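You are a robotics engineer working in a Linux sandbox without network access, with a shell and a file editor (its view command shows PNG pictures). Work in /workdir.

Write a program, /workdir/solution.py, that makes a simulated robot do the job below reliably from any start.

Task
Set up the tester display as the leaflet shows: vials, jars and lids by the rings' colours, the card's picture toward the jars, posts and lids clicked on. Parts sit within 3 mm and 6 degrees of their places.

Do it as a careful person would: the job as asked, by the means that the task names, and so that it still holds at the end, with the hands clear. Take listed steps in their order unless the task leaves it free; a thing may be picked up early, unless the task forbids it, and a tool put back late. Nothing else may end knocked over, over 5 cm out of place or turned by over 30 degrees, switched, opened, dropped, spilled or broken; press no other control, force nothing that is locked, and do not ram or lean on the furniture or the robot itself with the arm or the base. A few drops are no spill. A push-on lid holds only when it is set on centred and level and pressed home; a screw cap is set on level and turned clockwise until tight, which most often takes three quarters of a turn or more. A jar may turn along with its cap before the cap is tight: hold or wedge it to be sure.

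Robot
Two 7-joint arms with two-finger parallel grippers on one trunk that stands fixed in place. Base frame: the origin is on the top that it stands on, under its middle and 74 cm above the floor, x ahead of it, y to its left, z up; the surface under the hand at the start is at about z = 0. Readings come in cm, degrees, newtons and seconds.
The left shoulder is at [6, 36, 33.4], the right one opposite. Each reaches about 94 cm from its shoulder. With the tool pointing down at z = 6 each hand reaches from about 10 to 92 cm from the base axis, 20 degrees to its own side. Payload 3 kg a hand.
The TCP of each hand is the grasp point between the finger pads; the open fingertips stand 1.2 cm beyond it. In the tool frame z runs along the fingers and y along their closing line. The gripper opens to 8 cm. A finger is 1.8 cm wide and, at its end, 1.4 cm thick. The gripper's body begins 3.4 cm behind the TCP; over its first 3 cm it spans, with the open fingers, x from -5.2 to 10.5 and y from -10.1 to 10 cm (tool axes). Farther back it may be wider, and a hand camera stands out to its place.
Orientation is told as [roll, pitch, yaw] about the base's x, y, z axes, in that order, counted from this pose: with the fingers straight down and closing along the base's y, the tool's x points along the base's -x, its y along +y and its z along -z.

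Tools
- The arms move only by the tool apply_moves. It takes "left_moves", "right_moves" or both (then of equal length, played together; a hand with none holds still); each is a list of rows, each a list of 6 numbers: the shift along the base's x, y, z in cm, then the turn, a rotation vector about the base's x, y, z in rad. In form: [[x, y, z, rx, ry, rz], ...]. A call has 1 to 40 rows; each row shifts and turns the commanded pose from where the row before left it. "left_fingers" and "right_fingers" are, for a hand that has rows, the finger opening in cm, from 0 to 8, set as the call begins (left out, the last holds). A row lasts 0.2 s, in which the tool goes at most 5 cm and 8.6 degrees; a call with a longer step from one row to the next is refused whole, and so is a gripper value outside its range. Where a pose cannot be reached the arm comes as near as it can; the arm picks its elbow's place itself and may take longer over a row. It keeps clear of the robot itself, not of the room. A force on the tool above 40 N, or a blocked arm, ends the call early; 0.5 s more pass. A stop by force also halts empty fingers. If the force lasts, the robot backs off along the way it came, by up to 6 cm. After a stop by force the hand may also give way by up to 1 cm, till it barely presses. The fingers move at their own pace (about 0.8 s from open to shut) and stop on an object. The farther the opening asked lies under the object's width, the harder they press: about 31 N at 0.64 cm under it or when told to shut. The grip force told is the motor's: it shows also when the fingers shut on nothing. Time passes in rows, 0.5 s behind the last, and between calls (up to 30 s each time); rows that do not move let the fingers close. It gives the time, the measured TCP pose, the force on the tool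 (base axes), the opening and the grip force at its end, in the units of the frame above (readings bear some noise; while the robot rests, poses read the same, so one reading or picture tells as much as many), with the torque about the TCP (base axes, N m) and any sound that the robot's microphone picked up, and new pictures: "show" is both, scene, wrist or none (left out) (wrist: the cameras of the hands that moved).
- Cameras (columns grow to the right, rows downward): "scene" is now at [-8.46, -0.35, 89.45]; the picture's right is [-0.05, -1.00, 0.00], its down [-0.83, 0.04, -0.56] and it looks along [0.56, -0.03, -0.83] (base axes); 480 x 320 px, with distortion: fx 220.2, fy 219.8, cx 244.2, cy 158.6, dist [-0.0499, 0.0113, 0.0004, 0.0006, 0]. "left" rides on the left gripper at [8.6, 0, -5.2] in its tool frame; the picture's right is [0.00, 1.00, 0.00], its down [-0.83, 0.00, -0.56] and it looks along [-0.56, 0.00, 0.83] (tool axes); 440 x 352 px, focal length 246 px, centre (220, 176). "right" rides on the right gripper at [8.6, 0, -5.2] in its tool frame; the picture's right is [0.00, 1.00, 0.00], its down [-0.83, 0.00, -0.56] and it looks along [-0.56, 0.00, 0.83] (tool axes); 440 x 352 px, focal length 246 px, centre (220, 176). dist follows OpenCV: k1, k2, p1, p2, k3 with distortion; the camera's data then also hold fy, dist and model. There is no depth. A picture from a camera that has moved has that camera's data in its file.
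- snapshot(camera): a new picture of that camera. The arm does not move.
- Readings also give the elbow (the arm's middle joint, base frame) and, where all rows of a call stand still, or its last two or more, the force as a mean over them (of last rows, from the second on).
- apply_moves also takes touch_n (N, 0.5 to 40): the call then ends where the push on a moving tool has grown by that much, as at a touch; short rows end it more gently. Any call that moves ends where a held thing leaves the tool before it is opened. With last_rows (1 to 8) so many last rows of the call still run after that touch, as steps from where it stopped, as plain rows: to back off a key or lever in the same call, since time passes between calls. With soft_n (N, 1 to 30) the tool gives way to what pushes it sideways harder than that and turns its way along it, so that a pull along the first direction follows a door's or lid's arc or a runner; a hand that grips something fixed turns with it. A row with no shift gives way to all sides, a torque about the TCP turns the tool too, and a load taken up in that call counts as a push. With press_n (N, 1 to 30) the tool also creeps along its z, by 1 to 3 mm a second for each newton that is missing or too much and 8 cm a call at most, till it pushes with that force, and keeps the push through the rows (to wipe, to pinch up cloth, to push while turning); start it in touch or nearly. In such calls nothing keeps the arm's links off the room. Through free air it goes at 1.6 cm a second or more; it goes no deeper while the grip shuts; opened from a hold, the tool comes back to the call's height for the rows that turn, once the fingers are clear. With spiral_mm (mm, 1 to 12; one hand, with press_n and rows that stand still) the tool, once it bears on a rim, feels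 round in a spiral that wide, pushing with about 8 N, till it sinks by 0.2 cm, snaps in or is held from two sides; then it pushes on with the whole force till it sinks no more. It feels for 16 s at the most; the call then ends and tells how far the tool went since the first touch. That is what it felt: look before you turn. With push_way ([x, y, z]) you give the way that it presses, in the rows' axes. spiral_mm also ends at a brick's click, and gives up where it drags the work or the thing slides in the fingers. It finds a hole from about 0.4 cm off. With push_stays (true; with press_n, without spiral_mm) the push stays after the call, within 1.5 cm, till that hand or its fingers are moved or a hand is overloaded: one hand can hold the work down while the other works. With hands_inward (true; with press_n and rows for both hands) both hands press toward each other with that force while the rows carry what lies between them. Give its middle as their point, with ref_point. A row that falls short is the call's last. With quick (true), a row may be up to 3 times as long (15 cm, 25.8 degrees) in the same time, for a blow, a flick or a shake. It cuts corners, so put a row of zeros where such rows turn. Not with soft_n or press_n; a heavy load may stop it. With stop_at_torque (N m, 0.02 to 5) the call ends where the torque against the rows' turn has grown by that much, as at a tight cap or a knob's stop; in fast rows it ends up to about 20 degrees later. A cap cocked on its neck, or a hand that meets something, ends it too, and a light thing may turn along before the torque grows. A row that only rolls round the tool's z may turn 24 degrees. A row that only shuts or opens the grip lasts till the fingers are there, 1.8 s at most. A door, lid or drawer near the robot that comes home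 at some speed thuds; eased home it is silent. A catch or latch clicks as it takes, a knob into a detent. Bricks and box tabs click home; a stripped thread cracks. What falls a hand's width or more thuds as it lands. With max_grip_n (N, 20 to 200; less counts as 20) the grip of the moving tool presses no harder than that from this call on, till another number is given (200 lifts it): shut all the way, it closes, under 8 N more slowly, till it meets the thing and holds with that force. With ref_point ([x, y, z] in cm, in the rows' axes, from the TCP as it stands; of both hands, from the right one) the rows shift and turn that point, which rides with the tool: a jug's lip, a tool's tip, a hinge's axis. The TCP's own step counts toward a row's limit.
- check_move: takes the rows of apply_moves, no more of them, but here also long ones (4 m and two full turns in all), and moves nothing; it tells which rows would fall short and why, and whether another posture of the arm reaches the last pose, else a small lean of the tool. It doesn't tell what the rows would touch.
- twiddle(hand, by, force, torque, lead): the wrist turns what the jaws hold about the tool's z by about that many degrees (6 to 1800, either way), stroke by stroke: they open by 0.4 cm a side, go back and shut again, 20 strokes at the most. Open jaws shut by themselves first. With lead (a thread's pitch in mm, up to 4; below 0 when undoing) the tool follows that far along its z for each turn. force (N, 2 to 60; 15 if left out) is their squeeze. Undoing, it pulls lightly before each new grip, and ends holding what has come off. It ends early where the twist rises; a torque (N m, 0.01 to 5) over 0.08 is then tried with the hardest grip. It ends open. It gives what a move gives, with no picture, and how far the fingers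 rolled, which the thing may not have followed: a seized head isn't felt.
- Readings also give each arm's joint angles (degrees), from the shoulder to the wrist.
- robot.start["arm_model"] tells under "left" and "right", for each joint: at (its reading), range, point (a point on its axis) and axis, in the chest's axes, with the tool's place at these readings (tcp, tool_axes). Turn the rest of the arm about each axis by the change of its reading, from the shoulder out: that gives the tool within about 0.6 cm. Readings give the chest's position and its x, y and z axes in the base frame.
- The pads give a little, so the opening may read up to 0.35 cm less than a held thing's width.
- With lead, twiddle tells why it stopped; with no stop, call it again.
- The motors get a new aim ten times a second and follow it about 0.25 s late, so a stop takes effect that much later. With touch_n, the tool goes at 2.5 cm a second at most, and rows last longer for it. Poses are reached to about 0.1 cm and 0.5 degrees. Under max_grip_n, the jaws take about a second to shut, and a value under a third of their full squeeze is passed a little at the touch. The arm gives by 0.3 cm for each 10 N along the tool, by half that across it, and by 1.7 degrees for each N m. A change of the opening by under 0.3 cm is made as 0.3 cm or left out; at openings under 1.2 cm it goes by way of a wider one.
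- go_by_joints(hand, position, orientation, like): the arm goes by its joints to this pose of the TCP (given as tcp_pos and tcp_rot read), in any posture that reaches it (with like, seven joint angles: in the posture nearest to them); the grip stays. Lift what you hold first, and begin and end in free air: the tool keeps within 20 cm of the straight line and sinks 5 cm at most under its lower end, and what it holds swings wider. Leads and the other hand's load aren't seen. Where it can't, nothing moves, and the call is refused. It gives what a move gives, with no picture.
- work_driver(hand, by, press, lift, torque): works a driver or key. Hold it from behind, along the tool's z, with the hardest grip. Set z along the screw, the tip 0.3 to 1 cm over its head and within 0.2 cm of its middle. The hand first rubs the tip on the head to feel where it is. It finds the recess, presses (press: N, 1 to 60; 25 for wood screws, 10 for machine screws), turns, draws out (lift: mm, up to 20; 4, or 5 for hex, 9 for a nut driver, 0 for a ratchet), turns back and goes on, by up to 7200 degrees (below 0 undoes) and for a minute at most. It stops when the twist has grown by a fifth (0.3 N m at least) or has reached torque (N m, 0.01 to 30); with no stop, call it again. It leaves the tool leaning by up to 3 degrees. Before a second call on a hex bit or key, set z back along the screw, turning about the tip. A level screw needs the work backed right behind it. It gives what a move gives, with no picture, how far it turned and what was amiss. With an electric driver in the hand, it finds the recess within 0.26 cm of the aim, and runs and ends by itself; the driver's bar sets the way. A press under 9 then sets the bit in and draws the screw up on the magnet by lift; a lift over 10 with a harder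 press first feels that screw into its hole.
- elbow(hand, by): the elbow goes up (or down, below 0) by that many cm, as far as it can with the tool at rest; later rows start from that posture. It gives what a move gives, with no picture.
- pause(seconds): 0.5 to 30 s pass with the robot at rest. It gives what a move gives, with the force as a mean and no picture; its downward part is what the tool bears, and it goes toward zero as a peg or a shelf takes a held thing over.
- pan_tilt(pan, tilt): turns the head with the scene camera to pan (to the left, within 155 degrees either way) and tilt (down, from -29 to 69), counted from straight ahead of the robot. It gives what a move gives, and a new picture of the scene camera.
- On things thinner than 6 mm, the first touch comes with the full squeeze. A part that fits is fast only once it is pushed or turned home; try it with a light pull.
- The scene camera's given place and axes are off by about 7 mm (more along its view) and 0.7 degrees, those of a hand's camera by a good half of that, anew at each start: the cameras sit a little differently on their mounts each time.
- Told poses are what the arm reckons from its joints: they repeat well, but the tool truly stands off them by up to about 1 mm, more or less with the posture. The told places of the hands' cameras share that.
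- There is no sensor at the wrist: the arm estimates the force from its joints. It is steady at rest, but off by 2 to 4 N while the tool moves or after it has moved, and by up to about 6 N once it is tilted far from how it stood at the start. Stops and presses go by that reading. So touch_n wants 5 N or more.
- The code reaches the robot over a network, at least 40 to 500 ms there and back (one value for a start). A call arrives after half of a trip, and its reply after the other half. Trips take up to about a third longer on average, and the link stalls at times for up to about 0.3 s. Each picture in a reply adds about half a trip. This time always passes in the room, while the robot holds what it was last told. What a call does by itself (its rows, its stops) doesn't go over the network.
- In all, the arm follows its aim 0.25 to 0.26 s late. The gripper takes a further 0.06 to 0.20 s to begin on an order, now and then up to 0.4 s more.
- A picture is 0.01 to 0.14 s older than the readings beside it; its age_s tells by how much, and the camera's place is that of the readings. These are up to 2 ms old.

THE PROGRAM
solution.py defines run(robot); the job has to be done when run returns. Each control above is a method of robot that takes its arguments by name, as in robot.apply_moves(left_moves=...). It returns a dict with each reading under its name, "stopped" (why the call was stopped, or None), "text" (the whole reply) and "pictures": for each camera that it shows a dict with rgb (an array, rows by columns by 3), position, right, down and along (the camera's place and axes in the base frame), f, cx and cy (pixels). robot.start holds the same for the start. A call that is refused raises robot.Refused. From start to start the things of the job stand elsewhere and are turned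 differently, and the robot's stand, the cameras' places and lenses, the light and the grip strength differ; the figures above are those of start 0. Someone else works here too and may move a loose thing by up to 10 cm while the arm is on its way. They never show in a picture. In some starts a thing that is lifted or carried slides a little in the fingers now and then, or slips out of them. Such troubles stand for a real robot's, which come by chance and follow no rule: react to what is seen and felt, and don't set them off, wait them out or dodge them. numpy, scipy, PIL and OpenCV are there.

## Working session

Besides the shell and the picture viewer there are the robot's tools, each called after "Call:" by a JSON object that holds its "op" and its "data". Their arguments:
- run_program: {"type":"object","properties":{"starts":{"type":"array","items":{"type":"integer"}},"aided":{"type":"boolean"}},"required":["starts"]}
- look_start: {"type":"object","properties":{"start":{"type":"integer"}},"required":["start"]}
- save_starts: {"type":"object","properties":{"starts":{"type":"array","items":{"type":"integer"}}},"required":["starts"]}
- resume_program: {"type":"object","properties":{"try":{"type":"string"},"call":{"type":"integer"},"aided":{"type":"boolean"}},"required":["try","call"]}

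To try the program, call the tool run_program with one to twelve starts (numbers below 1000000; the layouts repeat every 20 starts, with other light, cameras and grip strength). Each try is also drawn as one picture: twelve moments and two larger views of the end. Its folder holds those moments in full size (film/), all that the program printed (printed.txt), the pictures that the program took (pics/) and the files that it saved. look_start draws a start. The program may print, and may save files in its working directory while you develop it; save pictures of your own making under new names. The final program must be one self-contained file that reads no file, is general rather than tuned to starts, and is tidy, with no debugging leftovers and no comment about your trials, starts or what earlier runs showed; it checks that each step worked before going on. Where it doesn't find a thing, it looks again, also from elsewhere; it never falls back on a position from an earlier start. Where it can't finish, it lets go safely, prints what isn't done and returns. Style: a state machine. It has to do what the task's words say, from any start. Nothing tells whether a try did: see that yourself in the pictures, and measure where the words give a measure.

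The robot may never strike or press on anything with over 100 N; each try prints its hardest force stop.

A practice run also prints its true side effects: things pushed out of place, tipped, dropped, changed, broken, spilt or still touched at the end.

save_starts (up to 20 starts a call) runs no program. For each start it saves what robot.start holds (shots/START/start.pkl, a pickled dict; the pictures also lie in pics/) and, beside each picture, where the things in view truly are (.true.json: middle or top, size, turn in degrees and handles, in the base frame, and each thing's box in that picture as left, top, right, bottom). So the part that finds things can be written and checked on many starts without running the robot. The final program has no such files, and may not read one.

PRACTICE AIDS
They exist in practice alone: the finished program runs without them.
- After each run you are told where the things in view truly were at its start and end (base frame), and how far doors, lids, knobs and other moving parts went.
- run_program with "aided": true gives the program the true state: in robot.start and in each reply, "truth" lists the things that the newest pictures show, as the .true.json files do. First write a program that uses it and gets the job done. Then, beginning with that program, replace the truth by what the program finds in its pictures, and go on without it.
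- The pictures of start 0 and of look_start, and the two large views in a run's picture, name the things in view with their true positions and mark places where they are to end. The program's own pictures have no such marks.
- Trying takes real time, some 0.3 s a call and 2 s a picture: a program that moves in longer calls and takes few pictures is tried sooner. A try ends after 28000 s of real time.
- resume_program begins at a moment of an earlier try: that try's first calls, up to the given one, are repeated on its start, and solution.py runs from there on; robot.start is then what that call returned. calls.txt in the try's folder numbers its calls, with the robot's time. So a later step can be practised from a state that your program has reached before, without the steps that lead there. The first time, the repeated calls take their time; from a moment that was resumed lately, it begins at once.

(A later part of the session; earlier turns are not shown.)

```bash
cd /workdir/dev && wc -l p*.py && cat p5_world.py
```

```text
   253 p1_geom.py
   105 p2_parts.py
   407 p3_vision.py
   207 p4_arm.py
   353 p5_world.py
   246 p6_plan.py
   575 p7_job.py
  2146 total


# ------------------------------------------------------------------------------------ world

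WORK_RADIUS = 55.0                  # the parts lie within this distance of the plinth
LOOSE = covariance_of((0.8, 0.8, 0.4, 3, 3, 8))
IN_HOLDER = covariance_of((0.8, 0.8, 0.06, 0.3, 0.3, 6))
STANDING = covariance_of((0.5, 0.5, 0.08, 0.2, 0.2, 2))
SEATED = covariance_of((0.15, 0.15, 0.04, 0.3, 0.3, 1))
CERTAIN, SURE, LIKELY = 0.8, 0.6, 0.45      # scores that end a search, that make a find, and that bear out a guess


@dataclass(eq=False)
class Thing:
    kind: str
    shape: Shape
    colour: str = None
    base: "Thing" = None            # what it is to be set on
    seat: np.ndarray = None         # its place there, in the base's frame
    pose: np.ndarray = None
    doubt: np.ndarray = None        # the pose's covariance, in the thing's own axes
    score: float = 0.0              # of the match that found it; 0 while it is missing
    placed: bool = False
    clicked: bool = False
    dropped: bool = False
    tries: int = 0
    shunned: tuple = ()             # tool poses at which a step with it went wrong

    def __str__(self):
        return f"{self.colour} {self.kind}" if self.colour else self.kind

    @property
    def middle(self):
        return apply(self.pose, self.shape.middle)

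    @property
    def looseness(self):
        """How far from a guess, and from its way of resting, the thing may be found."""
        return {"plinth": STANDING, "card": IN_HOLDER}.get(self.kind, LOOSE)

    def seat_pose(self):
        """Its place on its base, turned as nearly as may be to how it is now."""
        return self.shape.nearest_alike(self.base.pose @ self.seat, self.pose)

    def is_seated(self, pose):
        """Whether the thing sits in its place when it is at that pose. A click has proved the last millimetres."""
        twist = twist_between(self.shape.nearest_alike(self.base.pose @ self.seat, pose), pose)
        errors = np.linalg.norm(twist[:2]) / 0.3, abs(twist[2]) / 0.3, np.degrees(np.linalg.norm(twist[3:])) / 5
        return max(errors) < (4 if self.clicked else 1)

    def believe(self, pose, covariance):
        frame = np.kron(np.eye(2), pose[:3, :3])
        self.pose, self.doubt = pose, frame.T @ covariance @ frame

    def observe(self, match):
        """Blends a match into the estimate, or starts afresh from it where the two disagree."""
        pose, covariance = match.pose, match.covariance
        if self.score:
            frame = np.kron(np.eye(2), self.pose[:3, :3])
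            known = frame @ self.doubt @ frame.T
            twist, weight = twist_between(self.pose, pose), np.linalg.inv(known + covariance)
            if twist @ weight @ twist < 25:
                pose, covariance = nudged(self.pose, known @ weight @ twist), known - known @ weight @ known
        self.believe(pose, covariance)
        self.score = max(self.score, match.score)

    def resting_pose(self):
        """The estimate without a tilt that is too small to be real; a round thing that lies has -x up."""
        pose, axis = self.pose, self.pose[:3, 2]
        if np.linalg.norm(axis[:2]) * self.shape.radius < 0.15:
            pose = pose_of(axes=turn("z", yaw_of(pose)) @ turn("x", 180 * (axis[2] < 0)))
        elif tilt_of(pose) >= 45 and not self.shape.symmetry:
            pose = pose_of(axes=turn("z", np.degrees(np.arctan2(axis[1], axis[0]))) @ turn("y", tilt_of(pose)))
        return pose_of(self.middle - pose[:3, :3] @ self.shape.middle, pose[:3, :3])


def rests_of(thing):
    """The ways in which a thing may rest on the table or a board, the usual one first."""
    tilts = [0]
    if thing.kind == "vial" or (thing.kind in ("post", "jar", "lid") and thing.tries):
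        tilts += [90]
    if thing.kind in ("jar", "lid") and (thing.dropped or thing.tries > 1):
        tilts += [180]
    if thing.dropped:
        tilts += [25, 155, 65, 115] if 180 in tilts else [25, 65]
    axes = [turn(axis, tilt) for tilt in tilts for axis in ("yx" if tilt and thing.shape.symmetry else "y")]
    return [pose_of((0, 0, BOARD_TOP / 2 - (thing.shape.skin @ each[2]).min()), each) for each in axes]


def shows_picture(view, pose):
    """Whether the card's picture is on its side of -y; None if the view is too flat to tell."""
    eye = apply(inverse(pose), view.eye)
    x, z = np.meshgrid(np.linspace(-8.5, 8.5, 18), np.linspace(3.2, 7.6, 6))
    points = np.column_stack([x.ravel(), np.full(x.size, 0.2 * np.sign(eye[1])), z.ravel()])
    pixels = view.project(apply(pose, points))
    clear = view.inside(pixels) & (view.meets(apply(pose, points), view.blockers)[0] > 0)
    if abs(unit(eye - points.mean(axis=0))[1]) < 0.25 or clear.mean() < 0.5:
        return None
    return bool((view.channels_at(pixels[clear])[:, CHANNELS.index("teal")].mean() > 0.2) == (eye[1] < 0))


def slot_at_foot(view, pose, before):
    """Whether a lying post is the other way round: by the dark lines at its slot, or else by its pose before."""
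    x, y = np.sign(apply(inverse(pose), view.eye)[:2])
    across, along = np.meshgrid(np.linspace(-0.7, 0.7, 15), np.linspace(-1, 1, 13))
    slit = np.stack([0 * along + 1.3 * x, across, 6.9 + 0.4 * along], axis=-1)
    seam = np.stack([0.9 * along, 0 * along + 0.9 * y, SLOT_FLOOR + across], axis=-1)

    def darkness(points, width):
        light = view.channels_at(view.project(apply(pose, points)))[..., CHANNELS.index("light")].mean(axis=0)
        return max(0.0, (np.minimum(light[:-2 * width], light[2 * width:]) - light[width:-width]).max())

    top, foot = (darkness(slit * [1, 1, sense] + [0, 0, end], 4) + 10 * darkness(seam * [1, 1, sense] + [0, 0, end], 2)
                 for sense, end in ((1, 0), (-1, 8)))
    if abs(top - foot) > 0.12:
        return foot > top
    return before is not None and pose[:3, 2] @ before[:3, 2] < 0


class World:
    """What is known to be on the table."""

    def __init__(self, fixtures):
        self.plinth = Thing("plinth", plinth_shape(COLOURS))
        self.parts, self.fixtures = [], list(fixtures)
        self.footing = [(0.0, 0.0)]         # points that are known to be on the table

    def list_parts(self, ring_colours):
        """The parts and their places, in the leaflet's order."""
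        plinth = self.plinth
        riser = Thing("riser", riser_shape(), None, plinth, upright(0, RISER_ROW, PLINTH_TOP))
        columns = list(zip(ring_colours, COLUMNS))
        jars = [Thing("jar", jar_shape(colour), colour, plinth, upright(x, RING_ROW, PLINTH_TOP)) for colour, x in columns]
        self.parts = [
            *(Thing("post", post_shape(), None, plinth, upright(x, POST_ROW, PLINTH_TOP)) for x in both_ways(POST_SPAN)),
            riser,
            Thing("card", card_shape(), None, plinth, upright(0, POST_ROW, PLINTH_TOP + SLOT_FLOOR)),
            *(Thing("vial", vial_shape(colour), colour, riser, upright(x, 0, RISER_TOP)) for colour, x in columns),
            *jars,
            *(Thing("lid", lid_shape(jar.colour), jar.colour, jar, upright(0, 0, JAR_SHOULDER)) for jar in jars)]

    def bodies(self, *but):
        """Everything to keep off, a missing part included where it was last seen."""
        things = [thing for thing in (self.plinth, *self.parts) if thing.pose is not None and thing not in but]
        return [(thing.shape, thing.pose) for thing in things] + self.fixtures

    def carry_along(self, base, pose):
        """Gives a thing a new pose, and moves what is set on it likewise."""
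        for part in self.parts:
            if part.placed and part.base is base:
                self.carry_along(part, pose @ inverse(base.pose) @ part.pose)
        base.pose = pose

    def match(self, view, thing, doubt=None, quick=False):
        pose = upright(*thing.pose[:2, 3], 0, yaw_of(thing.pose)) if thing is self.plinth else thing.pose
        doubt = thing.looseness if doubt is None else doubt
        return (fit if quick else best_fit)(view, thing.shape, pose, doubt, self.bodies(thing))

    def find(self, view, thing, middle, radius):
        """The best match for a thing in a region, unless a surer find stands there already."""
        best, others = Match(np.eye(4)), self.bodies(thing)
        for poses in self.guesses(view, thing, middle, radius):
            for pose in poses:
                match = fit(view, thing.shape, pose, thing.looseness, others, reaches=(7, 4, 3, 2, 1.5))
                leans, lowest = 15 < tilt_of(match.pose) % 90 < 75, apply(match.pose, thing.shape.skin)[:, 2].min()
                if thing.kind == "post" and lowest > 4.5:
                    continue                    # nothing that high would bear it
                if thing.dropped and (leans or lowest > 2.0):
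                    match.painted *= 0.85       # it is less likely to lean, or to lie on top of something
                if (match.score > max(best.score, SURE) and self.has_room(thing, match)
                        and (thing.kind != "lid" or stands_out(view, thing.shape, match.pose, others, thing.colour))):
                    best = match
            if best.score > CERTAIN:
                break
        if thing.kind == "post" and tilt_of(best.pose) > 45 and slot_at_foot(view, best.pose, thing.pose):
            best.pose = best.pose @ pose_of(2 * thing.shape.middle, turn("y", 180))
        return best

    def guesses(self, view, thing, middle, radius):
        """Poses to try, for one way of resting after another. Only a dropped part can lie on the display."""
        known = [] if thing.pose is None else [thing.pose, thing.seat_pose()] if thing.dropped else [thing.pose]
        if thing.kind in RIMS:
            places = search_rims(view, RIMS[thing.kind], BOARD_TOP + 2 * thing.shape.half[2], middle, radius)
            flips = range(0, thing.shape.symmetry, 180)
            yield known + [upright(x, y, BOARD_TOP, yaw + flip) for x, y, yaw in places for flip in flips]
        elif thing is self.plinth:
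            poses = search(view, thing.shape.core, np.eye(4), middle, radius)
            yield [pose @ upright(0, 0, 0, flip) for pose in poses for flip in (0, 180)]
        else:
            for rest in rests_of(thing):
                if thing.kind == "post" and tilt_of(rest) > 80:
                    poses = search_lying(view, thing.shape, rest, middle, radius)
                else:
                    poses = search(view, thing.shape, rest, middle, radius, thing.colour)
                yield known + [self.on_top(view, thing, pose) if thing.dropped else pose for pose in poses]
                known = []

    def on_top(self, view, thing, pose):
        """A pose moved toward the eye until it rests on the display and not within it."""
        toward = view.eye - apply(pose, thing.shape.middle)
        while pose[2, 3] < view.eye[2] / 2 and self.sinks_in(thing, pose, 0.1):
            pose = shifted(pose, 0.25 * toward / toward[2])
        return pose

    def sinks_in(self, thing, pose, depth):
        display = [other for other in (self.plinth, *self.parts) if other is self.plinth or other.placed]
        return any(gap_between(thing.shape, pose, other.shape.core if thing.dropped else other.shape, other.pose, 0.0) < -depth
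                   for other in display if other is not thing)

    def rivals(self, thing, pose):
        """The loose parts that are thought to stand where a thing is seen."""
        return [other for other in self.parts if other is not thing and other.score and not other.placed
                and (gap_between(thing.shape, pose, other.shape, other.pose, 0.0) < -0.35
                     or np.linalg.norm(apply(pose, thing.shape.middle) - other.middle) < 1.5)]

    def has_room(self, thing, match):
        twins = [other for other in self.parts if other.placed and other.kind == thing.kind and other is not thing]
        return ((thing is self.plinth or not self.sinks_in(thing, match.pose, 0.35))
                and all(np.linalg.norm(apply(match.pose, thing.shape.middle) - twin.middle) > 1.5 for twin in twins)
                and all(rival.score < match.score - 0.1 for rival in self.rivals(thing, match.pose)))

    def adopt(self, thing, match):
        """Takes a find as the thing's new pose; whatever was thought to stand there is missing."""
        for rival in self.rivals(thing, match.pose):
            rival.score = 0.0
        if thing.pose is not None:
            match.pose = thing.shape.nearest_alike(match.pose, thing.pose)
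        thing.score = 0.0
        thing.observe(match)

    def discover(self, view, thing, middle, radius, to_beat=0.0):
        match = self.find(view, thing, middle, radius)
        if match.score > to_beat:
            self.adopt(thing, match)
        return match.score > to_beat

    def follow(self, view, thing, careful=False):
        """Brings a loose thing's pose up to date. False if the view should show it and does not."""
        edge_on = thing.kind == "card" and shows_picture(view, thing.pose) is None
        match = self.match(view, thing, SEATED if edge_on else None, quick=not careful)
        if match.in_view < 0.4 or (edge_on and match.quality > LIKELY):
            return True
        if match.quality < (CERTAIN if careful else LIKELY):
            found = self.find(view, thing, thing.middle, 12.0)
            if found.score > match.score + 0.1:
                self.adopt(thing, found)
                return True
        if match.quality > LIKELY:
            thing.observe(match)
        return match.quality > LIKELY

    def update(self, view, but=None):
        """Follows the loose parts near the camera."""
        for part in self.parts:
            if (part.score and not part.placed and part is not but and np.linalg.norm(part.middle - view.eye) < 48
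                    and view.inside(view.project(part.middle))):
                self.follow(view, part)

    def scan(self, view, middle, radius):
        """Searches a region for the missing parts, the large ones first, and for better matches of the others."""
        for _ in range(2):
            wanted = sorted((part for part in self.parts if part.score < 0.88 and not part.placed),
                            key=lambda part: part.colour is not None)
            if not [part for part in wanted if self.discover(view, part, middle, radius, part.score + 0.05)]:
                break

    def places_to_search(self, scene):
        """Spots that together cover the work area, first those that show the most wood and colour."""
        points = grid(self.plinth.middle, WORK_RADIUS, 1.5, 1.5)
        points = points[scene.inside(scene.project(points))]
        seen = scene.channels_at(scene.project(points))
        weights = 0.03 + seen[:, CHANNELS.index("wood")] + 10 * seen[:, CHANNELS.index("coloured")]
        spots = grid(self.plinth.middle, WORK_RADIUS - 15, 4.0, 1.5)
        cover = ramp(np.linalg.norm(spots[:, None] - points, axis=2), 26, 8)
        for _ in range(10):
            best = (cover @ weights).argmax()
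            weights = weights * (1 - cover[best]) ** 2
            yield spots[best]


def bare_spots(view, footing, middle, radius, size):
    """Points on the table or a board around which the view shows nothing but even ground."""
    spots, table = [], cv2.convexHull(np.array(footing, np.float32))
    for spot in grid(middle, radius, 2.5, BOARD_TOP / 2):
        points = grid(spot, size, 0.7, spot[2])
        if (cv2.pointPolygonTest(table, spot[:2].tolist(), False) > 0 and view.inside(view.project(points)).all()
                and (view.meets(points, view.blockers)[0] > 0).all()):
            seen = view.channels_at(view.project(points), blur=1)
            wood, light = seen[:, CHANNELS.index("wood")], seen[:, CHANNELS.index("light")]
            if np.ptp(wood) < 0.6 and np.ptp(light) < 0.7 and seen[:, CHANNELS.index("coloured")].max() < 0.5:
                spots.append(spot * [1, 1, 2 * (wood.mean() > 0.5)])
    return spots


def clutter_in(scene, middle):
    """The yellow cloth that lies beside the work, as columns to keep off."""
    points = grid(middle, WORK_RADIUS + 10, 1.0, 4.0)
    points = points[scene.inside(scene.project(points))]
    column, row = np.rint(scene.project(points)).astype(int).T
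    cells, counts = np.unique(np.round(points[scene.yellow[row, column] > 0.5, :2] / 5), axis=0, return_counts=True)
    return [(Shape([Tube("cloth", 3.0, (0, 7.0))]), upright(*(5 * cell), 0)) for cell in cells[counts > 10]]


def best_match(view, shape, middle, radius):
    """The best match for a large thing that stands on the table."""
    doubt = covariance_of((2, 2, 0.5, 0.7, 0.7, 6))
    matches = [fit(view, shape, pose, doubt, reaches=(9, 6, 4, 3, 2, 1.5))
               for pose in search(view, shape, np.eye(4), middle, radius)]
    return max(matches, key=lambda match: match.score, default=Match(np.eye(4)))


def read_rings(sightings):
    """The turn (0 or 180) that puts the plinth's rings on its side of -y, and their colours along x."""
    angle = np.linspace(0, 2 * np.pi, 24, endpoint=False)
    circle = np.column_stack([2.13 * np.cos(angle), 2.13 * np.sin(angle), np.full(len(angle), 2.0)])
    rings = np.array([circle + [x, RING_ROW, 0] for x in COLUMNS])
    readings = []
    for flip in (0, 180):
        shown = 0
        for view, pose in sightings:
            points = apply(pose @ upright(0, 0, 0, flip), rings)
            shown = shown + view.channels_at(view.project(points))[..., :len(COLOURS)].mean(axis=1) / len(sightings)
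        order = linear_sum_assignment(-shown)
        readings.append((shown[order].mean(), flip, [COLOURS[index] for index in order[1]]))
    strength, flip, colours = max(readings)
    if strength < 0.15:
        raise Trouble("the rings' colours cannot be made out")
    return flip, colours


def calibrate(views, shape, guesses):
    """How a hand's camera really sits on its mount, and the pose of the thing that all views show."""
    doubt = covariance_of((1, 1, 1, 1.5, 1.5, 3))
    seen = [(view, max((fit(view, shape, pose, doubt, reaches=(9, 5, 3, 2, 1.5, 1.5)) for pose in guesses),
                       key=lambda match: match.quality)) for view in views]
    seen = [(view, match, np.linalg.cholesky(np.linalg.inv(match.covariance)).T)
            for view, match in seen if match.quality > CERTAIN]
    if len(seen) < 3:
        raise Trouble("too few views show the plinth well")
    start = upright(*seen[0][1].pose[:2, 3], 0, yaw_of(seen[0][1].pose))
    spreads = np.array([0.6, 0.6, 0.6, *np.radians([0.7] * 3), 9, 9, 0.04, *np.radians([0.1, 0.1, 30])])

    def misses(values):
        mount, pose = nudged(np.eye(4), values[:6]), nudged(start, values[6:])
        return np.array([twist_between(match.pose, view.pose @ inverse(view.told @ mount) @ pose) for view, match, _ in seen])

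    def residuals(values):
        return np.concatenate([*(weight @ miss for (_, _, weight), miss in zip(seen, misses(values))), values / spreads])

    values = least_squares(residuals, np.zeros(12), x_scale=spreads, loss="soft_l1", f_scale=2.0).x
    if np.linalg.norm(misses(values)[:, :3], axis=1).max() > 0.3:
        raise Trouble("the views of the plinth disagree")
    return nudged(np.eye(4), values[:6]), nudged(start, values[6:])
```

```bash
cd /workdir/dev && sed -n 1,300p p7_job.py
```

```text
# -------------------------------------------------------------------------------------- job

MOST_TRIES = 10                     # troubles with one part before it is given up
HOVERS = (2.5, 0.9)                 # a held part is measured this far above its seat's rim


class Job:
    """The state machine: each state is a method that returns the next one."""

    def __init__(self, robot):
        self.robot = robot
        self.arms = [Arm(robot, name) for name in ("left", "right")]
        self.arms[1].other, self.arms[0].other = self.arms
        self.arm = self.world = self.part = self.plan = None
        self.goal = None            # the tool's pose with the part in its seat
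        self.stopover = None        # where the part is set down first, if it cannot go straight to its seat
        self.origin = None          # the poses of the tool and the part when that was taken
        self.setbacks = self.fumbles = 0        # troubles in all, and since the part was taken
        self.ready = self.inspected = False

    def run(self):
        state = self.survey_table
        while state:
            try:
                state = state()
            except (Trouble, self.robot.Refused) as trouble:
                print(f"{state.__name__} ({self.part or 'table'}): {trouble}")
                self.setbacks += 1
                state = self.recover if self.setbacks < 60 else self.finish if state != self.finish else None

    # Helpers

    def use(self, arm):
        for other in self.arms:
            if other is not arm:
                other.park()
        self.arm = arm

    def scene_view(self):
        self.use(None)
        picture = self.robot.snapshot(camera="scene")["pictures"]["scene"]
        rgb = np.asarray(picture["rgb"])
        return View(picture, white_balance(rgb[len(rgb) // 3:, rgb.shape[1] // 4:-rgb.shape[1] // 4]))

    def go_to_look(self, point, distance, lean, headings, arms=None):
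        """Brings a hand's camera to where it sees a point; tells whether any can get there."""
        choice = plan_look(self.world, arms or self.arms, point, distance, lean, headings)
        if choice:
            self.use(choice[0])
            self.arm.fly(choice[1])
            self.arm.glide(choice[1], fingers=8)
        return bool(choice)

    def go_to_look_down(self, point, wanted):
        """As `go_to_look`, from high up and with a heading near the wanted one."""
        return self.go_to_look(point, 38, -18, [(abs(wrap(heading - wanted)) / 180, heading) for heading in range(-180, 180, 30)])

    def holds_part(self):
        return self.arm.gap > 0.5 * self.plan.grip.width

    def take_hold(self, pose):
        """Notes that the fingers have shut on the part at a pose. They centre it and square it up between them."""
        arm, planned = self.arm, inverse(self.plan.grip.pose)
        off, swing = twist_between(planned, inverse(arm.pose) @ pose), 0.4 if tilt_of(pose) < 0.1 else 1.5
        arm.held, arm.hold = self.part, nudged(planned, off * [1, 0, 1, 0, 1, 0])
        self.part.believe(arm.pose @ arm.hold, covariance_of((0.1, 0.05, 0.15, 0.3, swing, 0.3), arm.pose[:3, :3]))

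    def check_hold(self):
        if not self.holds_part():
            raise Trouble("it has slipped out of the fingers")

    def end_of(self, part):
        return part.seat_pose() if self.stopover is None else self.stopover

    def plan_for(self, part, arms):
        return plan_transfer(self.world, arms, part, part.resting_pose(), self.end_of(part))

    def track_part(self, view):
        """Brings the part's pose up to date, and those of the loose parts around it."""
        self.world.update(view, but=self.part)
        if not self.part.score or not self.world.follow(view, self.part, careful=True):
            self.part.score = 0.0
            raise Trouble("it is not where it was")

    def locate_base(self, view, base):
        """Measures the plinth afresh in a view, then what stands between it and a seat; tells whether any shows."""
        world = self.world
        if base is world.plinth:
            match = world.match(view, base)
            if match.in_view > 0.15 and match.quality < LIKELY:
                match = world.find(view, base, base.middle, 12.0)
            below = False
        else:
            below = self.locate_base(view, base.base)
            match = world.match(view, base, SEATED if below else STANDING)
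        seen = match.in_view > 0.15 and match.quality > LIKELY and np.trace(match.covariance[:2, :2]) < 0.4 ** 2
        if seen:
            world.carry_along(base, match.pose)
        return seen or below

    def locate_held(self, view):
        """Measures how the part sits in the fingers, in which it may have slid or swung."""
        arm, part = self.arm, self.part
        if part.kind == "card":
            return
        shape, others = SHADED_POST if part.kind == "post" else part.shape, self.world.bodies(part)
        doubt = covariance_of((0.3, 0.1, 0.4, 0.6, 4, 0.6), arm.pose[:3, :3])
        match = fit(view, shape, part.pose, doubt, others)
        if match.quality < 0.75:
            starts = [shifted(arm.pose @ pose_of((x, 0, 0), turn("y", swing)) @ inverse(self.plan.grip.pose), -drop * UP)
                      for x in (0, -0.4, 0.4) for drop in (0, 0.4, 0.9, 1.5, 2.1, 2.7) for swing in (0, -10, 10)]
            matches = [fit(view, shape, pose, doubt, others, (8, 5, 3, 2, 1.5)) for pose in starts]
            moved = max(matches, key=lambda match: match.score)
            match = moved if moved.quality > max(0.68, match.quality + 0.2) else match
        if match.quality > SURE:
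            match.pose = shape.nearest_alike(match.pose, part.pose)
            part.observe(match)
            arm.hold = inverse(arm.pose) @ part.pose

    def has_gone_in(self):
        sink = SINKS[self.part.kind]
        return self.part.pose[2, 3] - self.part.seat_pose()[2, 3] < max(0.6 * sink, sink - 0.45)

    def cross_over(self, goal):
        """Takes the hand and its load up and over to above a pose."""
        arm = self.arm
        height = plan_route(arm, goal, self.world.bodies(arm.held))
        for pose in (raised(arm.aim, max(height, arm.aim[2, 3])), raised(goal, height)):
            if arm.miss(pose) > 0.3:
                arm.glide(pose, step=3.0)
                self.check_hold()

    def let_go(self):
        """Opens the fingers and draws them off the part."""
        arm, part = self.arm, self.arm.held
        arm.set_fingers(plan_opening(arm, self.plan.grip.width, self.world.bodies(part)))
        arm.held = None
        arm.rise(apply(part.pose, part.shape.skin)[:, 2].max() + 7.0, step=2.0)

    def set_down(self, tool, rest):
        """Sets the held part down on the table or a board, where it comes to the pose `rest`."""
        self.part.tries += 1
        above = shifted(tool, (MOST_SLIDE + 1) * UP)
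        self.cross_over(above)
        self.arm.lower(above)
        if not self.arm.touch_down(shifted(tool, -1.0 * UP)):
            raise Trouble("there is nothing under it to stand on")
        self.let_go()
        self.part.believe(rest, LOOSE)
        return self.choose_part

    def look_at_seat(self, view, part):
        """Measures a part that should be in its seat; None if the view does not show it there."""
        match = self.world.match(view, part, covariance_of((0.3, 0.3, 0.2, 2, 2, 3)))
        if part.kind == "card" and shows_picture(view, match.pose) is False:
            match = fit(view, part.shape, match.pose @ upright(0, 0, 0, 180), SEATED, self.world.bodies(part))
        return match if match.quality > LIKELY and match.in_view > 0.35 else None

    # Getting ready

    def survey_table(self):
        """Finds the plinth and what is in the way, with the head's camera."""
        plinth, leaflet = plinth_shape(COLOURS).core, leaflet_shape()
        for pan, tilt in ((None, None), (0, 56), (20, 52), (-20, 52), (0, 66)):
            if pan is not None:
                self.robot.pan_tilt(pan=pan, tilt=tilt)
            scene = self.scene_view()
            found, stand = best_match(scene, plinth, (45, 0), 45), best_match(scene, leaflet, (25, 0), 45)
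            if min(found.score, stand.score) > 0.72:
                break
        if found.score < SURE:
            raise Trouble("the plinth is not in sight")
        fixtures = [(SHOULDER, upright(*arm.shoulder[:2], 0)) for arm in self.arms] + [(NECK, np.eye(4))]
        fixtures += clutter_in(scene, found.pose[:2, 3])
        if stand.score > SURE:
            fixtures.append((leaflet, stand.pose))
        self.world = World(fixtures)
        self.world.plinth.pose, self.world.plinth.score = found.pose, found.score
        return self.calibrate_cameras

    def calibrate_cameras(self):
        """Each hand looks at the plinth from several sides: that gives its camera's true place and the rings' colours."""
        world, plinth = self.world, self.world.plinth
        for arm in self.arms:
            pictures = []
            for heading, distance, lean in ((0, 34, -12), (110, 26, 0), (-125, 28, -25), (-40, 20, 8)):
                headings = [(abs(off) / 40, heading + off + 30 * self.setbacks) for off in range(-60, 61, 20)]
                if self.go_to_look(plinth.middle, distance, lean, headings, [arm]):
                    pictures.append((arm.picture(), arm.pose))
            if len(pictures) < 3:
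                continue
            arm.gains = white_balance(np.hstack([picture["rgb"] for picture, _ in pictures]))
            views = [arm.view(picture) for picture, _ in pictures]
            for view, (_, pose) in zip(views, pictures):
                view.blockers = [(fingers_shape(8), pose)]
            matches = [best_match(view, plinth.shape.core, plinth.middle, 12.0) for view in views]
            seen = [(view, plinth.shape.core.nearest_alike(match.pose, plinth.pose))
                    for view, match in zip(views, matches) if match.score > SURE]
            if len(seen) < 2:
                raise Trouble(f"the {arm.name} camera does not see the plinth")
            poses = [pose for _, pose in seen]
            if not world.parts:
                flip, colours = read_rings(seen)
                poses = [pose @ upright(0, 0, 0, flip) for pose in poses]
                plinth.shape = plinth_shape(colours)
                world.list_parts(colours)
            arm.mount, plinth.pose = calibrate(views, plinth.shape, poses)
        if not world.parts:
            raise Trouble("no hand gets a look at the plinth")
        self.ready = True
        return self.find_parts

    def find_parts(self):
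        """Looks for the missing parts: where they were last seen, then all over the work area."""
        world = self.world

        def spots():
            yield from [part.middle * [1, 1, 0] for part in world.parts if not part.score and part.pose is not None]
            yield from world.places_to_search(self.scene_view())

        for count, spot in enumerate(spots()):
            if self.go_to_look_down(spot, 50 * (count + self.setbacks)):
                view = self.arm.view()
                world.update(view)
                world.scan(view, spot, 27.0)
            enough = CERTAIN if count < 4 and not self.part else SURE
            if all(part.placed or part.score > enough for part in world.parts if part.tries < MOST_TRIES):
                break
        for part in world.parts:
            part.tries += 0 if part.score else MOST_TRIES // 2
        world.footing += [part.middle[:2] for part in world.parts if part.score > CERTAIN]
        return self.choose_part

    # One part

    def choose_part(self):
        """The next part in the leaflet's order; of equals one that has fallen, else the easiest."""
        self.stopover, due = None, [part for part in self.world.parts if not part.placed]
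        if not due:
            return self.inspect_display
        due = [part for part in due if part.kind == due[0].kind and part.tries < MOST_TRIES]
        if not due:
            return self.finish
        for part in due:
            self.part = part
            if not part.score:
                return self.find_parts
            if part.is_seated(part.pose) and (part.clicked or part.kind not in CLICKS):
                return self.verify
        plans = [(self.plan_for(part, self.arms), part) for part in due]
        costs = [plan.cost - 100 * (part.dropped or tilt_of(part.pose) > 45) if plan else 100 + part.tries
                 for plan, part in plans]
        self.part = due[int(np.argmin(costs))]
        fallen_post = self.part.kind == "post" and tilt_of(self.part.pose) > 45
        return self.size_up if self.part.kind in ("riser", "card") or fallen_post else self.approach

    def size_up(self):
        """Looks at a long part from its side, which shows both its ends, the card's picture and the post's slot."""
        part, world = self.part, self.world
        length = part.pose[:3, 2 if tilt_of(part.pose) > 45 else 0]
        bearing = np.degrees(np.arctan2(length[1], length[0]))
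        headings = [(abs(off) / 30 + 0.3 * (side == (90 if part.tries % 2 else -90)), bearing + side + off)
                    for side in (90, -90) for off in range(-45, 46, 15)]
        if not self.go_to_look(part.middle, 27, {"riser": -15, "card": 0, "post": 8}[part.kind], headings):
            raise Trouble("no hand gets a look at it")
        view = self.arm.view()
        world.update(view, but=part)
        if not world.discover(view, part, part.middle, 12.0):
            part.score = 0.0
            raise Trouble("it is not where it was")
        if part.kind == "card":
            facing = shows_picture(view, part.pose)
            if facing is None:
                raise Trouble("its faces are not in view")
            part.pose = part.pose @ upright(0, 0, 0, 0 if facing else 180)
        return self.approach

    def find_stopover(self):
        """Looks for a bare spot for a part that cannot go straight to its seat, or for a loose one in its way."""
        part, world = self.part, self.world
        middle = (part.middle + 10 * unit(world.plinth.middle - part.middle)) * [1, 1, 0]
        if not self.go_to_look_down(middle, 70 * self.setbacks):
            raise Trouble("no hand gets a look at it")
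        view = self.arm.view()
        self.track_part(view)
        if self.plan_for(part, self.arms):
            return self.approach
        beside = [other for other in world.parts if other.score and other.colour and not other.placed and other is not part
                  and np.linalg.norm(other.middle - part.middle) < part.shape.radius + 4.5]
        for thing in [part, *sorted(beside, key=lambda other: np.linalg.norm(other.middle - part.middle))]:
            spots = bare_spots(view, world.footing, middle, 24.0, np.hypot(*np.sort(thing.shape.half)[1:]))
            spots = [spot for spot in spots if thing is part or np.linalg.norm(spot - part.middle) > 12]
            self.stopover = plan_detour(world, self.arms, thing, spots)
            if self.stopover is not None:
                self.part = thing
                return self.approach
        raise Trouble("no grip is free and in reach")
```

```bash
cd /workdir/dev && sed -n 300,580p p7_job.py
```

```text
    def approach(self):
        """Comes down over the part in two stages, looking at each, and follows it if it is being moved."""
        part, world = self.part, self.world
        for stage, above in enumerate((10.0, 2.2, 2.2, 2.2, 2.2)):
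            plan = self.plan_for(part, [self.arm] if stage else self.arms)
            if plan is None:
                if not stage and self.stopover is None and part.kind != "card":
                    return self.find_stopover
                raise Trouble("no grip is free and in reach")
            self.use(plan.arm)
            self.plan, arm, expected = plan, plan.arm, part.pose
            pose = raised(plan.pick, apply(part.pose, part.shape.skin)[:, 2].max() + above)
            if not stage:
                backed = shifted(pose, -8 * pose[:3, 2] * [1, 1, 0])        # a camera that leans far looks over the part
                leans_far = (pose @ CAMERA_IN_TOOL)[2, 2] > -0.55
                if leans_far and np.isfinite(stance_cost(arm, backed, hand_shapes(8), world.bodies())):
                    pose = backed
                arm.fly(pose)
                arm.glide(pose, fingers=8)
            else:
                level = raised(pose, arm.pose[2, 3])
                if arm.miss(level) > 2.0:
                    height = plan_route(arm, level, world.bodies())
                    arm.rise(height)
                    arm.glide(raised(pose, height))
                arm.glide(pose, step=1.5, fingers=plan.opening)
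            self.track_part(arm.view())
            shift = part.shape.separation(expected, part.pose)
            if shift > 2.5 and part.kind in ("riser", "card"):
                raise Trouble("it has been moved")
            if stage and shift < 0.4:
                return self.grasp
        raise Trouble("it does not stay in place")

    def grasp(self):
        """Goes down round the part, shuts the fingers, lifts it a little and checks that it is held."""
        arm, part, grip = self.arm, self.part, self.plan.grip
        rest = part.shape.nearest_alike(part.resting_pose(), self.plan.pick @ inverse(grip.pose))
        pick = rest @ grip.pose
        if arm.miss(raised(pick, arm.pose[2, 3])) > 0.25:
            arm.glide(raised(pick, arm.aim[2, 3]))
        if arm.touch_down(pick, newtons=9, step=0.5) and arm.pose[2, 3] > pick[2, 3] + 0.6:
            raise Trouble("the fingers met something on the way down")
        arm.set_fingers(0)
        if not self.holds_part() or abs(arm.gap - grip.width) > 0.45:
            raise Trouble(f"the fingers shut to {arm.gap:.2f} cm, which is not its width")
        if part.kind == "card" and not part.dropped:
            self.world.fixtures.append((holder_shape(), rest))
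        self.take_hold(rest)
        self.origin, self.fumbles, part.clicked = (arm.pose, part.pose), 0, False
        arm.glide(shifted(arm.aim, 3.0 * UP), step=1.0)
        self.check_hold()
        return self.carry

    def hand_over(self):
        """Holds out an overturned jar or lid, and has the other hand take it by its top."""
        giver, taker, part, taking = self.arm, self.arm.other, self.part, TAKINGS[self.part.kind]
        tools = plan_hand_over(giver, giver.hold, taking)[1]
        place = plan_place(self.world, taker, part, self.end_of(part), inverse(taking.pose), taking.width)[1]
        if tools is None or place is None:
            return self.put_back
        grip = inverse(tools[0] @ giver.hold) @ tools[1]
        giver.fly(tools[0])
        self.check_hold()
        self.locate_held(giver.view())
        taker.fly(backed_off(part.pose @ grip, 12))
        taker.glide(backed_off(part.pose @ grip, 4), fingers=taking.width + 2 * WIDE_PLAY)
        if not taker.touch_down(part.pose @ grip, newtons=9, step=0.5):
            taker.set_fingers(0)
        taken = abs(taker.gap - taking.width) < 0.45
        if taken:
            giver.held, self.arm, self.plan.grip = None, taker, taking
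            self.take_hold(part.shape.nearest_alike(part.pose, taker.pose @ inverse(taking.pose)))
            self.origin = place, place @ taker.hold
        self.arm.other.set_fingers(8)
        self.arm.other.glide(backed_off(self.arm.other.pose, 12), step=2.0)
        self.arm.other.park()
        self.check_hold()
        if not taken:
            raise Trouble("the other hand does not get hold of it")
        taker.fly(place)
        self.check_hold()
        return self.carry

    def carry(self):
        """Takes the part to above its seat, or sets it down at its stopover."""
        arm, part, end = self.arm, self.part, self.end_of(self.part)
        if needs_hand_over(part, end, arm.hold):
            return self.hand_over
        place = plan_place(self.world, arm, part, end, arm.hold, self.plan.grip.width)[1]
        if place is None:
            return self.put_back
        if self.stopover is not None:
            return self.set_down(place, end)
        self.cross_over(shifted(place, (SINKS[part.kind] + HOVERS[0]) * UP))
        return self.align

    def align(self):
        """Comes down over the seat in stages; at each, one picture measures both the held part and its seat."""
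        arm, part, located, tried = self.arm, self.part, False, []
        for _ in range(7):
            view = arm.view()
            self.locate_held(view)
            located |= self.locate_base(view, part.base)
            if not located:
                tried.append(arm.pose)
                peek = plan_peek(self.world, arm, view, tried)
                if peek is None:
                    break
                self.cross_over(peek)
                arm.lower(peek)
                continue
            self.goal = part.seat_pose() @ inverse(arm.hold)
            high, low = (shifted(self.goal, (SINKS[part.kind] + above) * UP) for above in HOVERS)
            if arm.miss(low) < 0.5:
                return self.insert
            hover = high if arm.pose[2, 3] > high[2, 3] + 4.0 else low
            if arm.miss(raised(hover, arm.pose[2, 3])) > 1.0:
                if np.isinf(stance_cost(arm, self.goal, hand_shapes(arm.gap), self.world.bodies(part))):
                    return self.carry
                self.cross_over(hover)
            arm.lower(hover)
            self.check_hold()
        raise Trouble("it cannot be brought over its seat" if located else "the display is not seen where it stood")

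    def insert(self):
        """Lowers the part until it touches, feels for the seat if it is on the rim, and checks the depth."""
        arm, is_card = self.arm, self.part.kind == "card"
        arm.heard_click = False
        for aside in (0, 0.2, -0.2, 0.4, -0.4) if is_card else (0,):        # a spiral would wedge the card
            goal = shifted(self.goal, aside * self.goal[:3, 1])
            near = shifted(goal, (SINKS[self.part.kind] + 0.45) * UP)
            arm.glide(near)
            lag = 0.7 * (near - arm.pose)[:3, 3] * [1, 1, 0]        # the joints stop a little short of their aim
            arm.glide(shifted(near, lag - 0.15 * UP))
            arm.touch_down(shifted(goal, lag - 0.3 * UP))
            self.check_hold()
            if self.has_gone_in():
                break
        if not self.has_gone_in() and not is_card:
            arm.press(10, 0.2, spiral_mm=3)
            arm.press(2, 0.6)
            self.check_hold()
        if not self.has_gone_in():
            raise Trouble("it stands on the rim of its seat")
        return self.press if self.part.kind in CLICKS else self.release

    def press(self):
        """Presses a post or lid home, harder each time, until it clicks."""
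        arm = self.arm
        for newtons in (11, 17, 22, 27, 30):
            if not arm.heard_click:
                arm.press(newtons, 1.2)
        arm.press(2, 0.8)
        self.part.clicked = arm.heard_click
        if not self.part.clicked:
            raise Trouble("it does not click")
        return self.release

    def release(self):
        self.let_go()
        return self.verify

    def verify(self):
        """Checks in a picture that the part sits where it should, if need be from the display's front."""
        part, front = self.part, yaw_of(self.world.plinth.pose) + 90
        part.placed, part.pose, seen = True, part.seat_pose(), None
        at_hand = part.kind != "card" and self.arm and np.linalg.norm(self.arm.pose[:3, 3] - part.middle) < 15
        for side in (None, 0, 40, -40)[not at_hand:]:
            if side is not None:
                headings = [(abs(off) / 30, front + side + off) for off in range(-45, 46, 15)]
                if not self.go_to_look(part.middle, 25, -10, headings):
                    continue
            view = self.arm.view()
            match = self.locate_base(view, part.base) and self.look_at_seat(view, part)
            if match and part.kind == "card":
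                along = apply(inverse(part.seat_pose()), match.pose[:3, 3])[0]
                if abs(along) > min(0.3, 0.16 + 0.04 * part.tries) and part.is_seated(match.pose @ upright(-along, 0, 0)):
                    part.placed, part.pose = False, part.seat_pose() @ upright(along, 0, 0)
                    return self.centre_card
            if match and part.is_seated(match.pose):
                part.pose, part.dropped = part.base.pose @ part.seat, False
                print(f"{part}: set")
                return self.choose_part
            seen = match or seen
        part.placed, part.dropped, part.score = False, True, 0.0
        if seen:
            part.observe(seen)
        raise Trouble("it does not sit in its place")

    def centre_card(self):
        """Nothing stops the card sideways: takes it by its top edge and slides it along the slots to the middle."""
        arm, part = self.arm, self.part
        plan = self.plan_for(part, [arm])
        if plan is None:
            raise Trouble("no grip is free and in reach")
        above = shifted(plan.pick, 4 * UP)
        arm.fly(above)
        arm.glide(above, fingers=plan.opening)
        arm.lower(plan.pick)
        arm.set_fingers(0)
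        goal = (arm.pose + plan.place - plan.pick)[:3, 3]
        for _ in range(2):
            arm.glide(shifted(arm.aim, goal - arm.pose[:3, 3]))
        arm.set_fingers(plan.opening)
        arm.rise(above[2, 3], step=2.0)
        part.pose, part.tries = part.seat_pose(), part.tries + 1
        return self.choose_part

    # When something goes wrong, and the end

    def recover(self):
        """Clears the hand and begins the step anew, unless the part is still held."""
        if not self.ready:
            return self.survey_table if self.setbacks < 4 else self.finish
        arm, part = self.arm, self.part
        if part:
            part.tries += 1
            part.shunned += (arm.pose,) if arm else ()
        if arm and arm.held:
            arm.play(STILL)
            if self.holds_part():
                self.fumbles += 1
                return self.draw_back
            arm.held, part.dropped, part.score, part.shunned = None, True, 0.0, ()
        if arm and not arm.parked:
            arm.set_fingers(arm.gap + CLOSE_PLAY)
            arm.rise(FLYING_HEIGHT, step=2.0)
        return self.choose_part

    def draw_back(self):
        """Lifts the held part clear and looks again; after a second trouble it is set down, to be taken anew."""
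        arm = self.arm
        if self.fumbles > 5:
            arm.touch_down(raised(arm.pose, 0.0))
            self.let_go()
            return self.choose_part
        arm.rise(PARTS_HEIGHT, step=1.0)
        view = arm.view()
        self.locate_held(view)
        self.locate_base(view, self.part.base)
        return self.carry if self.fumbles < 2 and self.stopover is None else self.put_back

    def put_back(self):
        """Sets the held part down where it was taken from."""
        return self.set_down(*self.origin)

    def inspect_display(self):
        """Looks the display over from the front; a part on top that no view bears out is verified anew."""
        world, self.part = self.world, None
        if self.inspected:
            return self.finish
        self.inspected, bases = True, [part.base for part in world.parts if part.placed]
        doubtful = [part for part in world.parts if part.placed and part not in bases and part.kind != "post"]
        for side in (20, -20):
            headings = [(abs(off) / 30, yaw_of(world.plinth.pose) + 90 + side + off) for off in range(-45, 46, 15)]
            if doubtful and self.go_to_look(apply(world.plinth.pose, (0, 0, 6)), 30, 0, headings):
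                view = self.arm.view()
                if self.locate_base(view, world.plinth):
                    matches = [self.look_at_seat(view, part) for part in doubtful]
                    doubtful = [part for part, match in zip(doubtful, matches) if not (match and part.is_seated(match.pose))]
        for part in doubtful:
            part.placed = False
        return self.choose_part

    def finish(self):
        if self.arm and self.arm.held:
            self.put_back()
        self.use(None)
        undone = [str(part) for part in self.world.parts if not part.placed] if self.ready else ["everything"]
        print(f"Not done: {', '.join(undone)}" if undone else "The display is set up.")


def run(robot):
    Job(robot).run()
```

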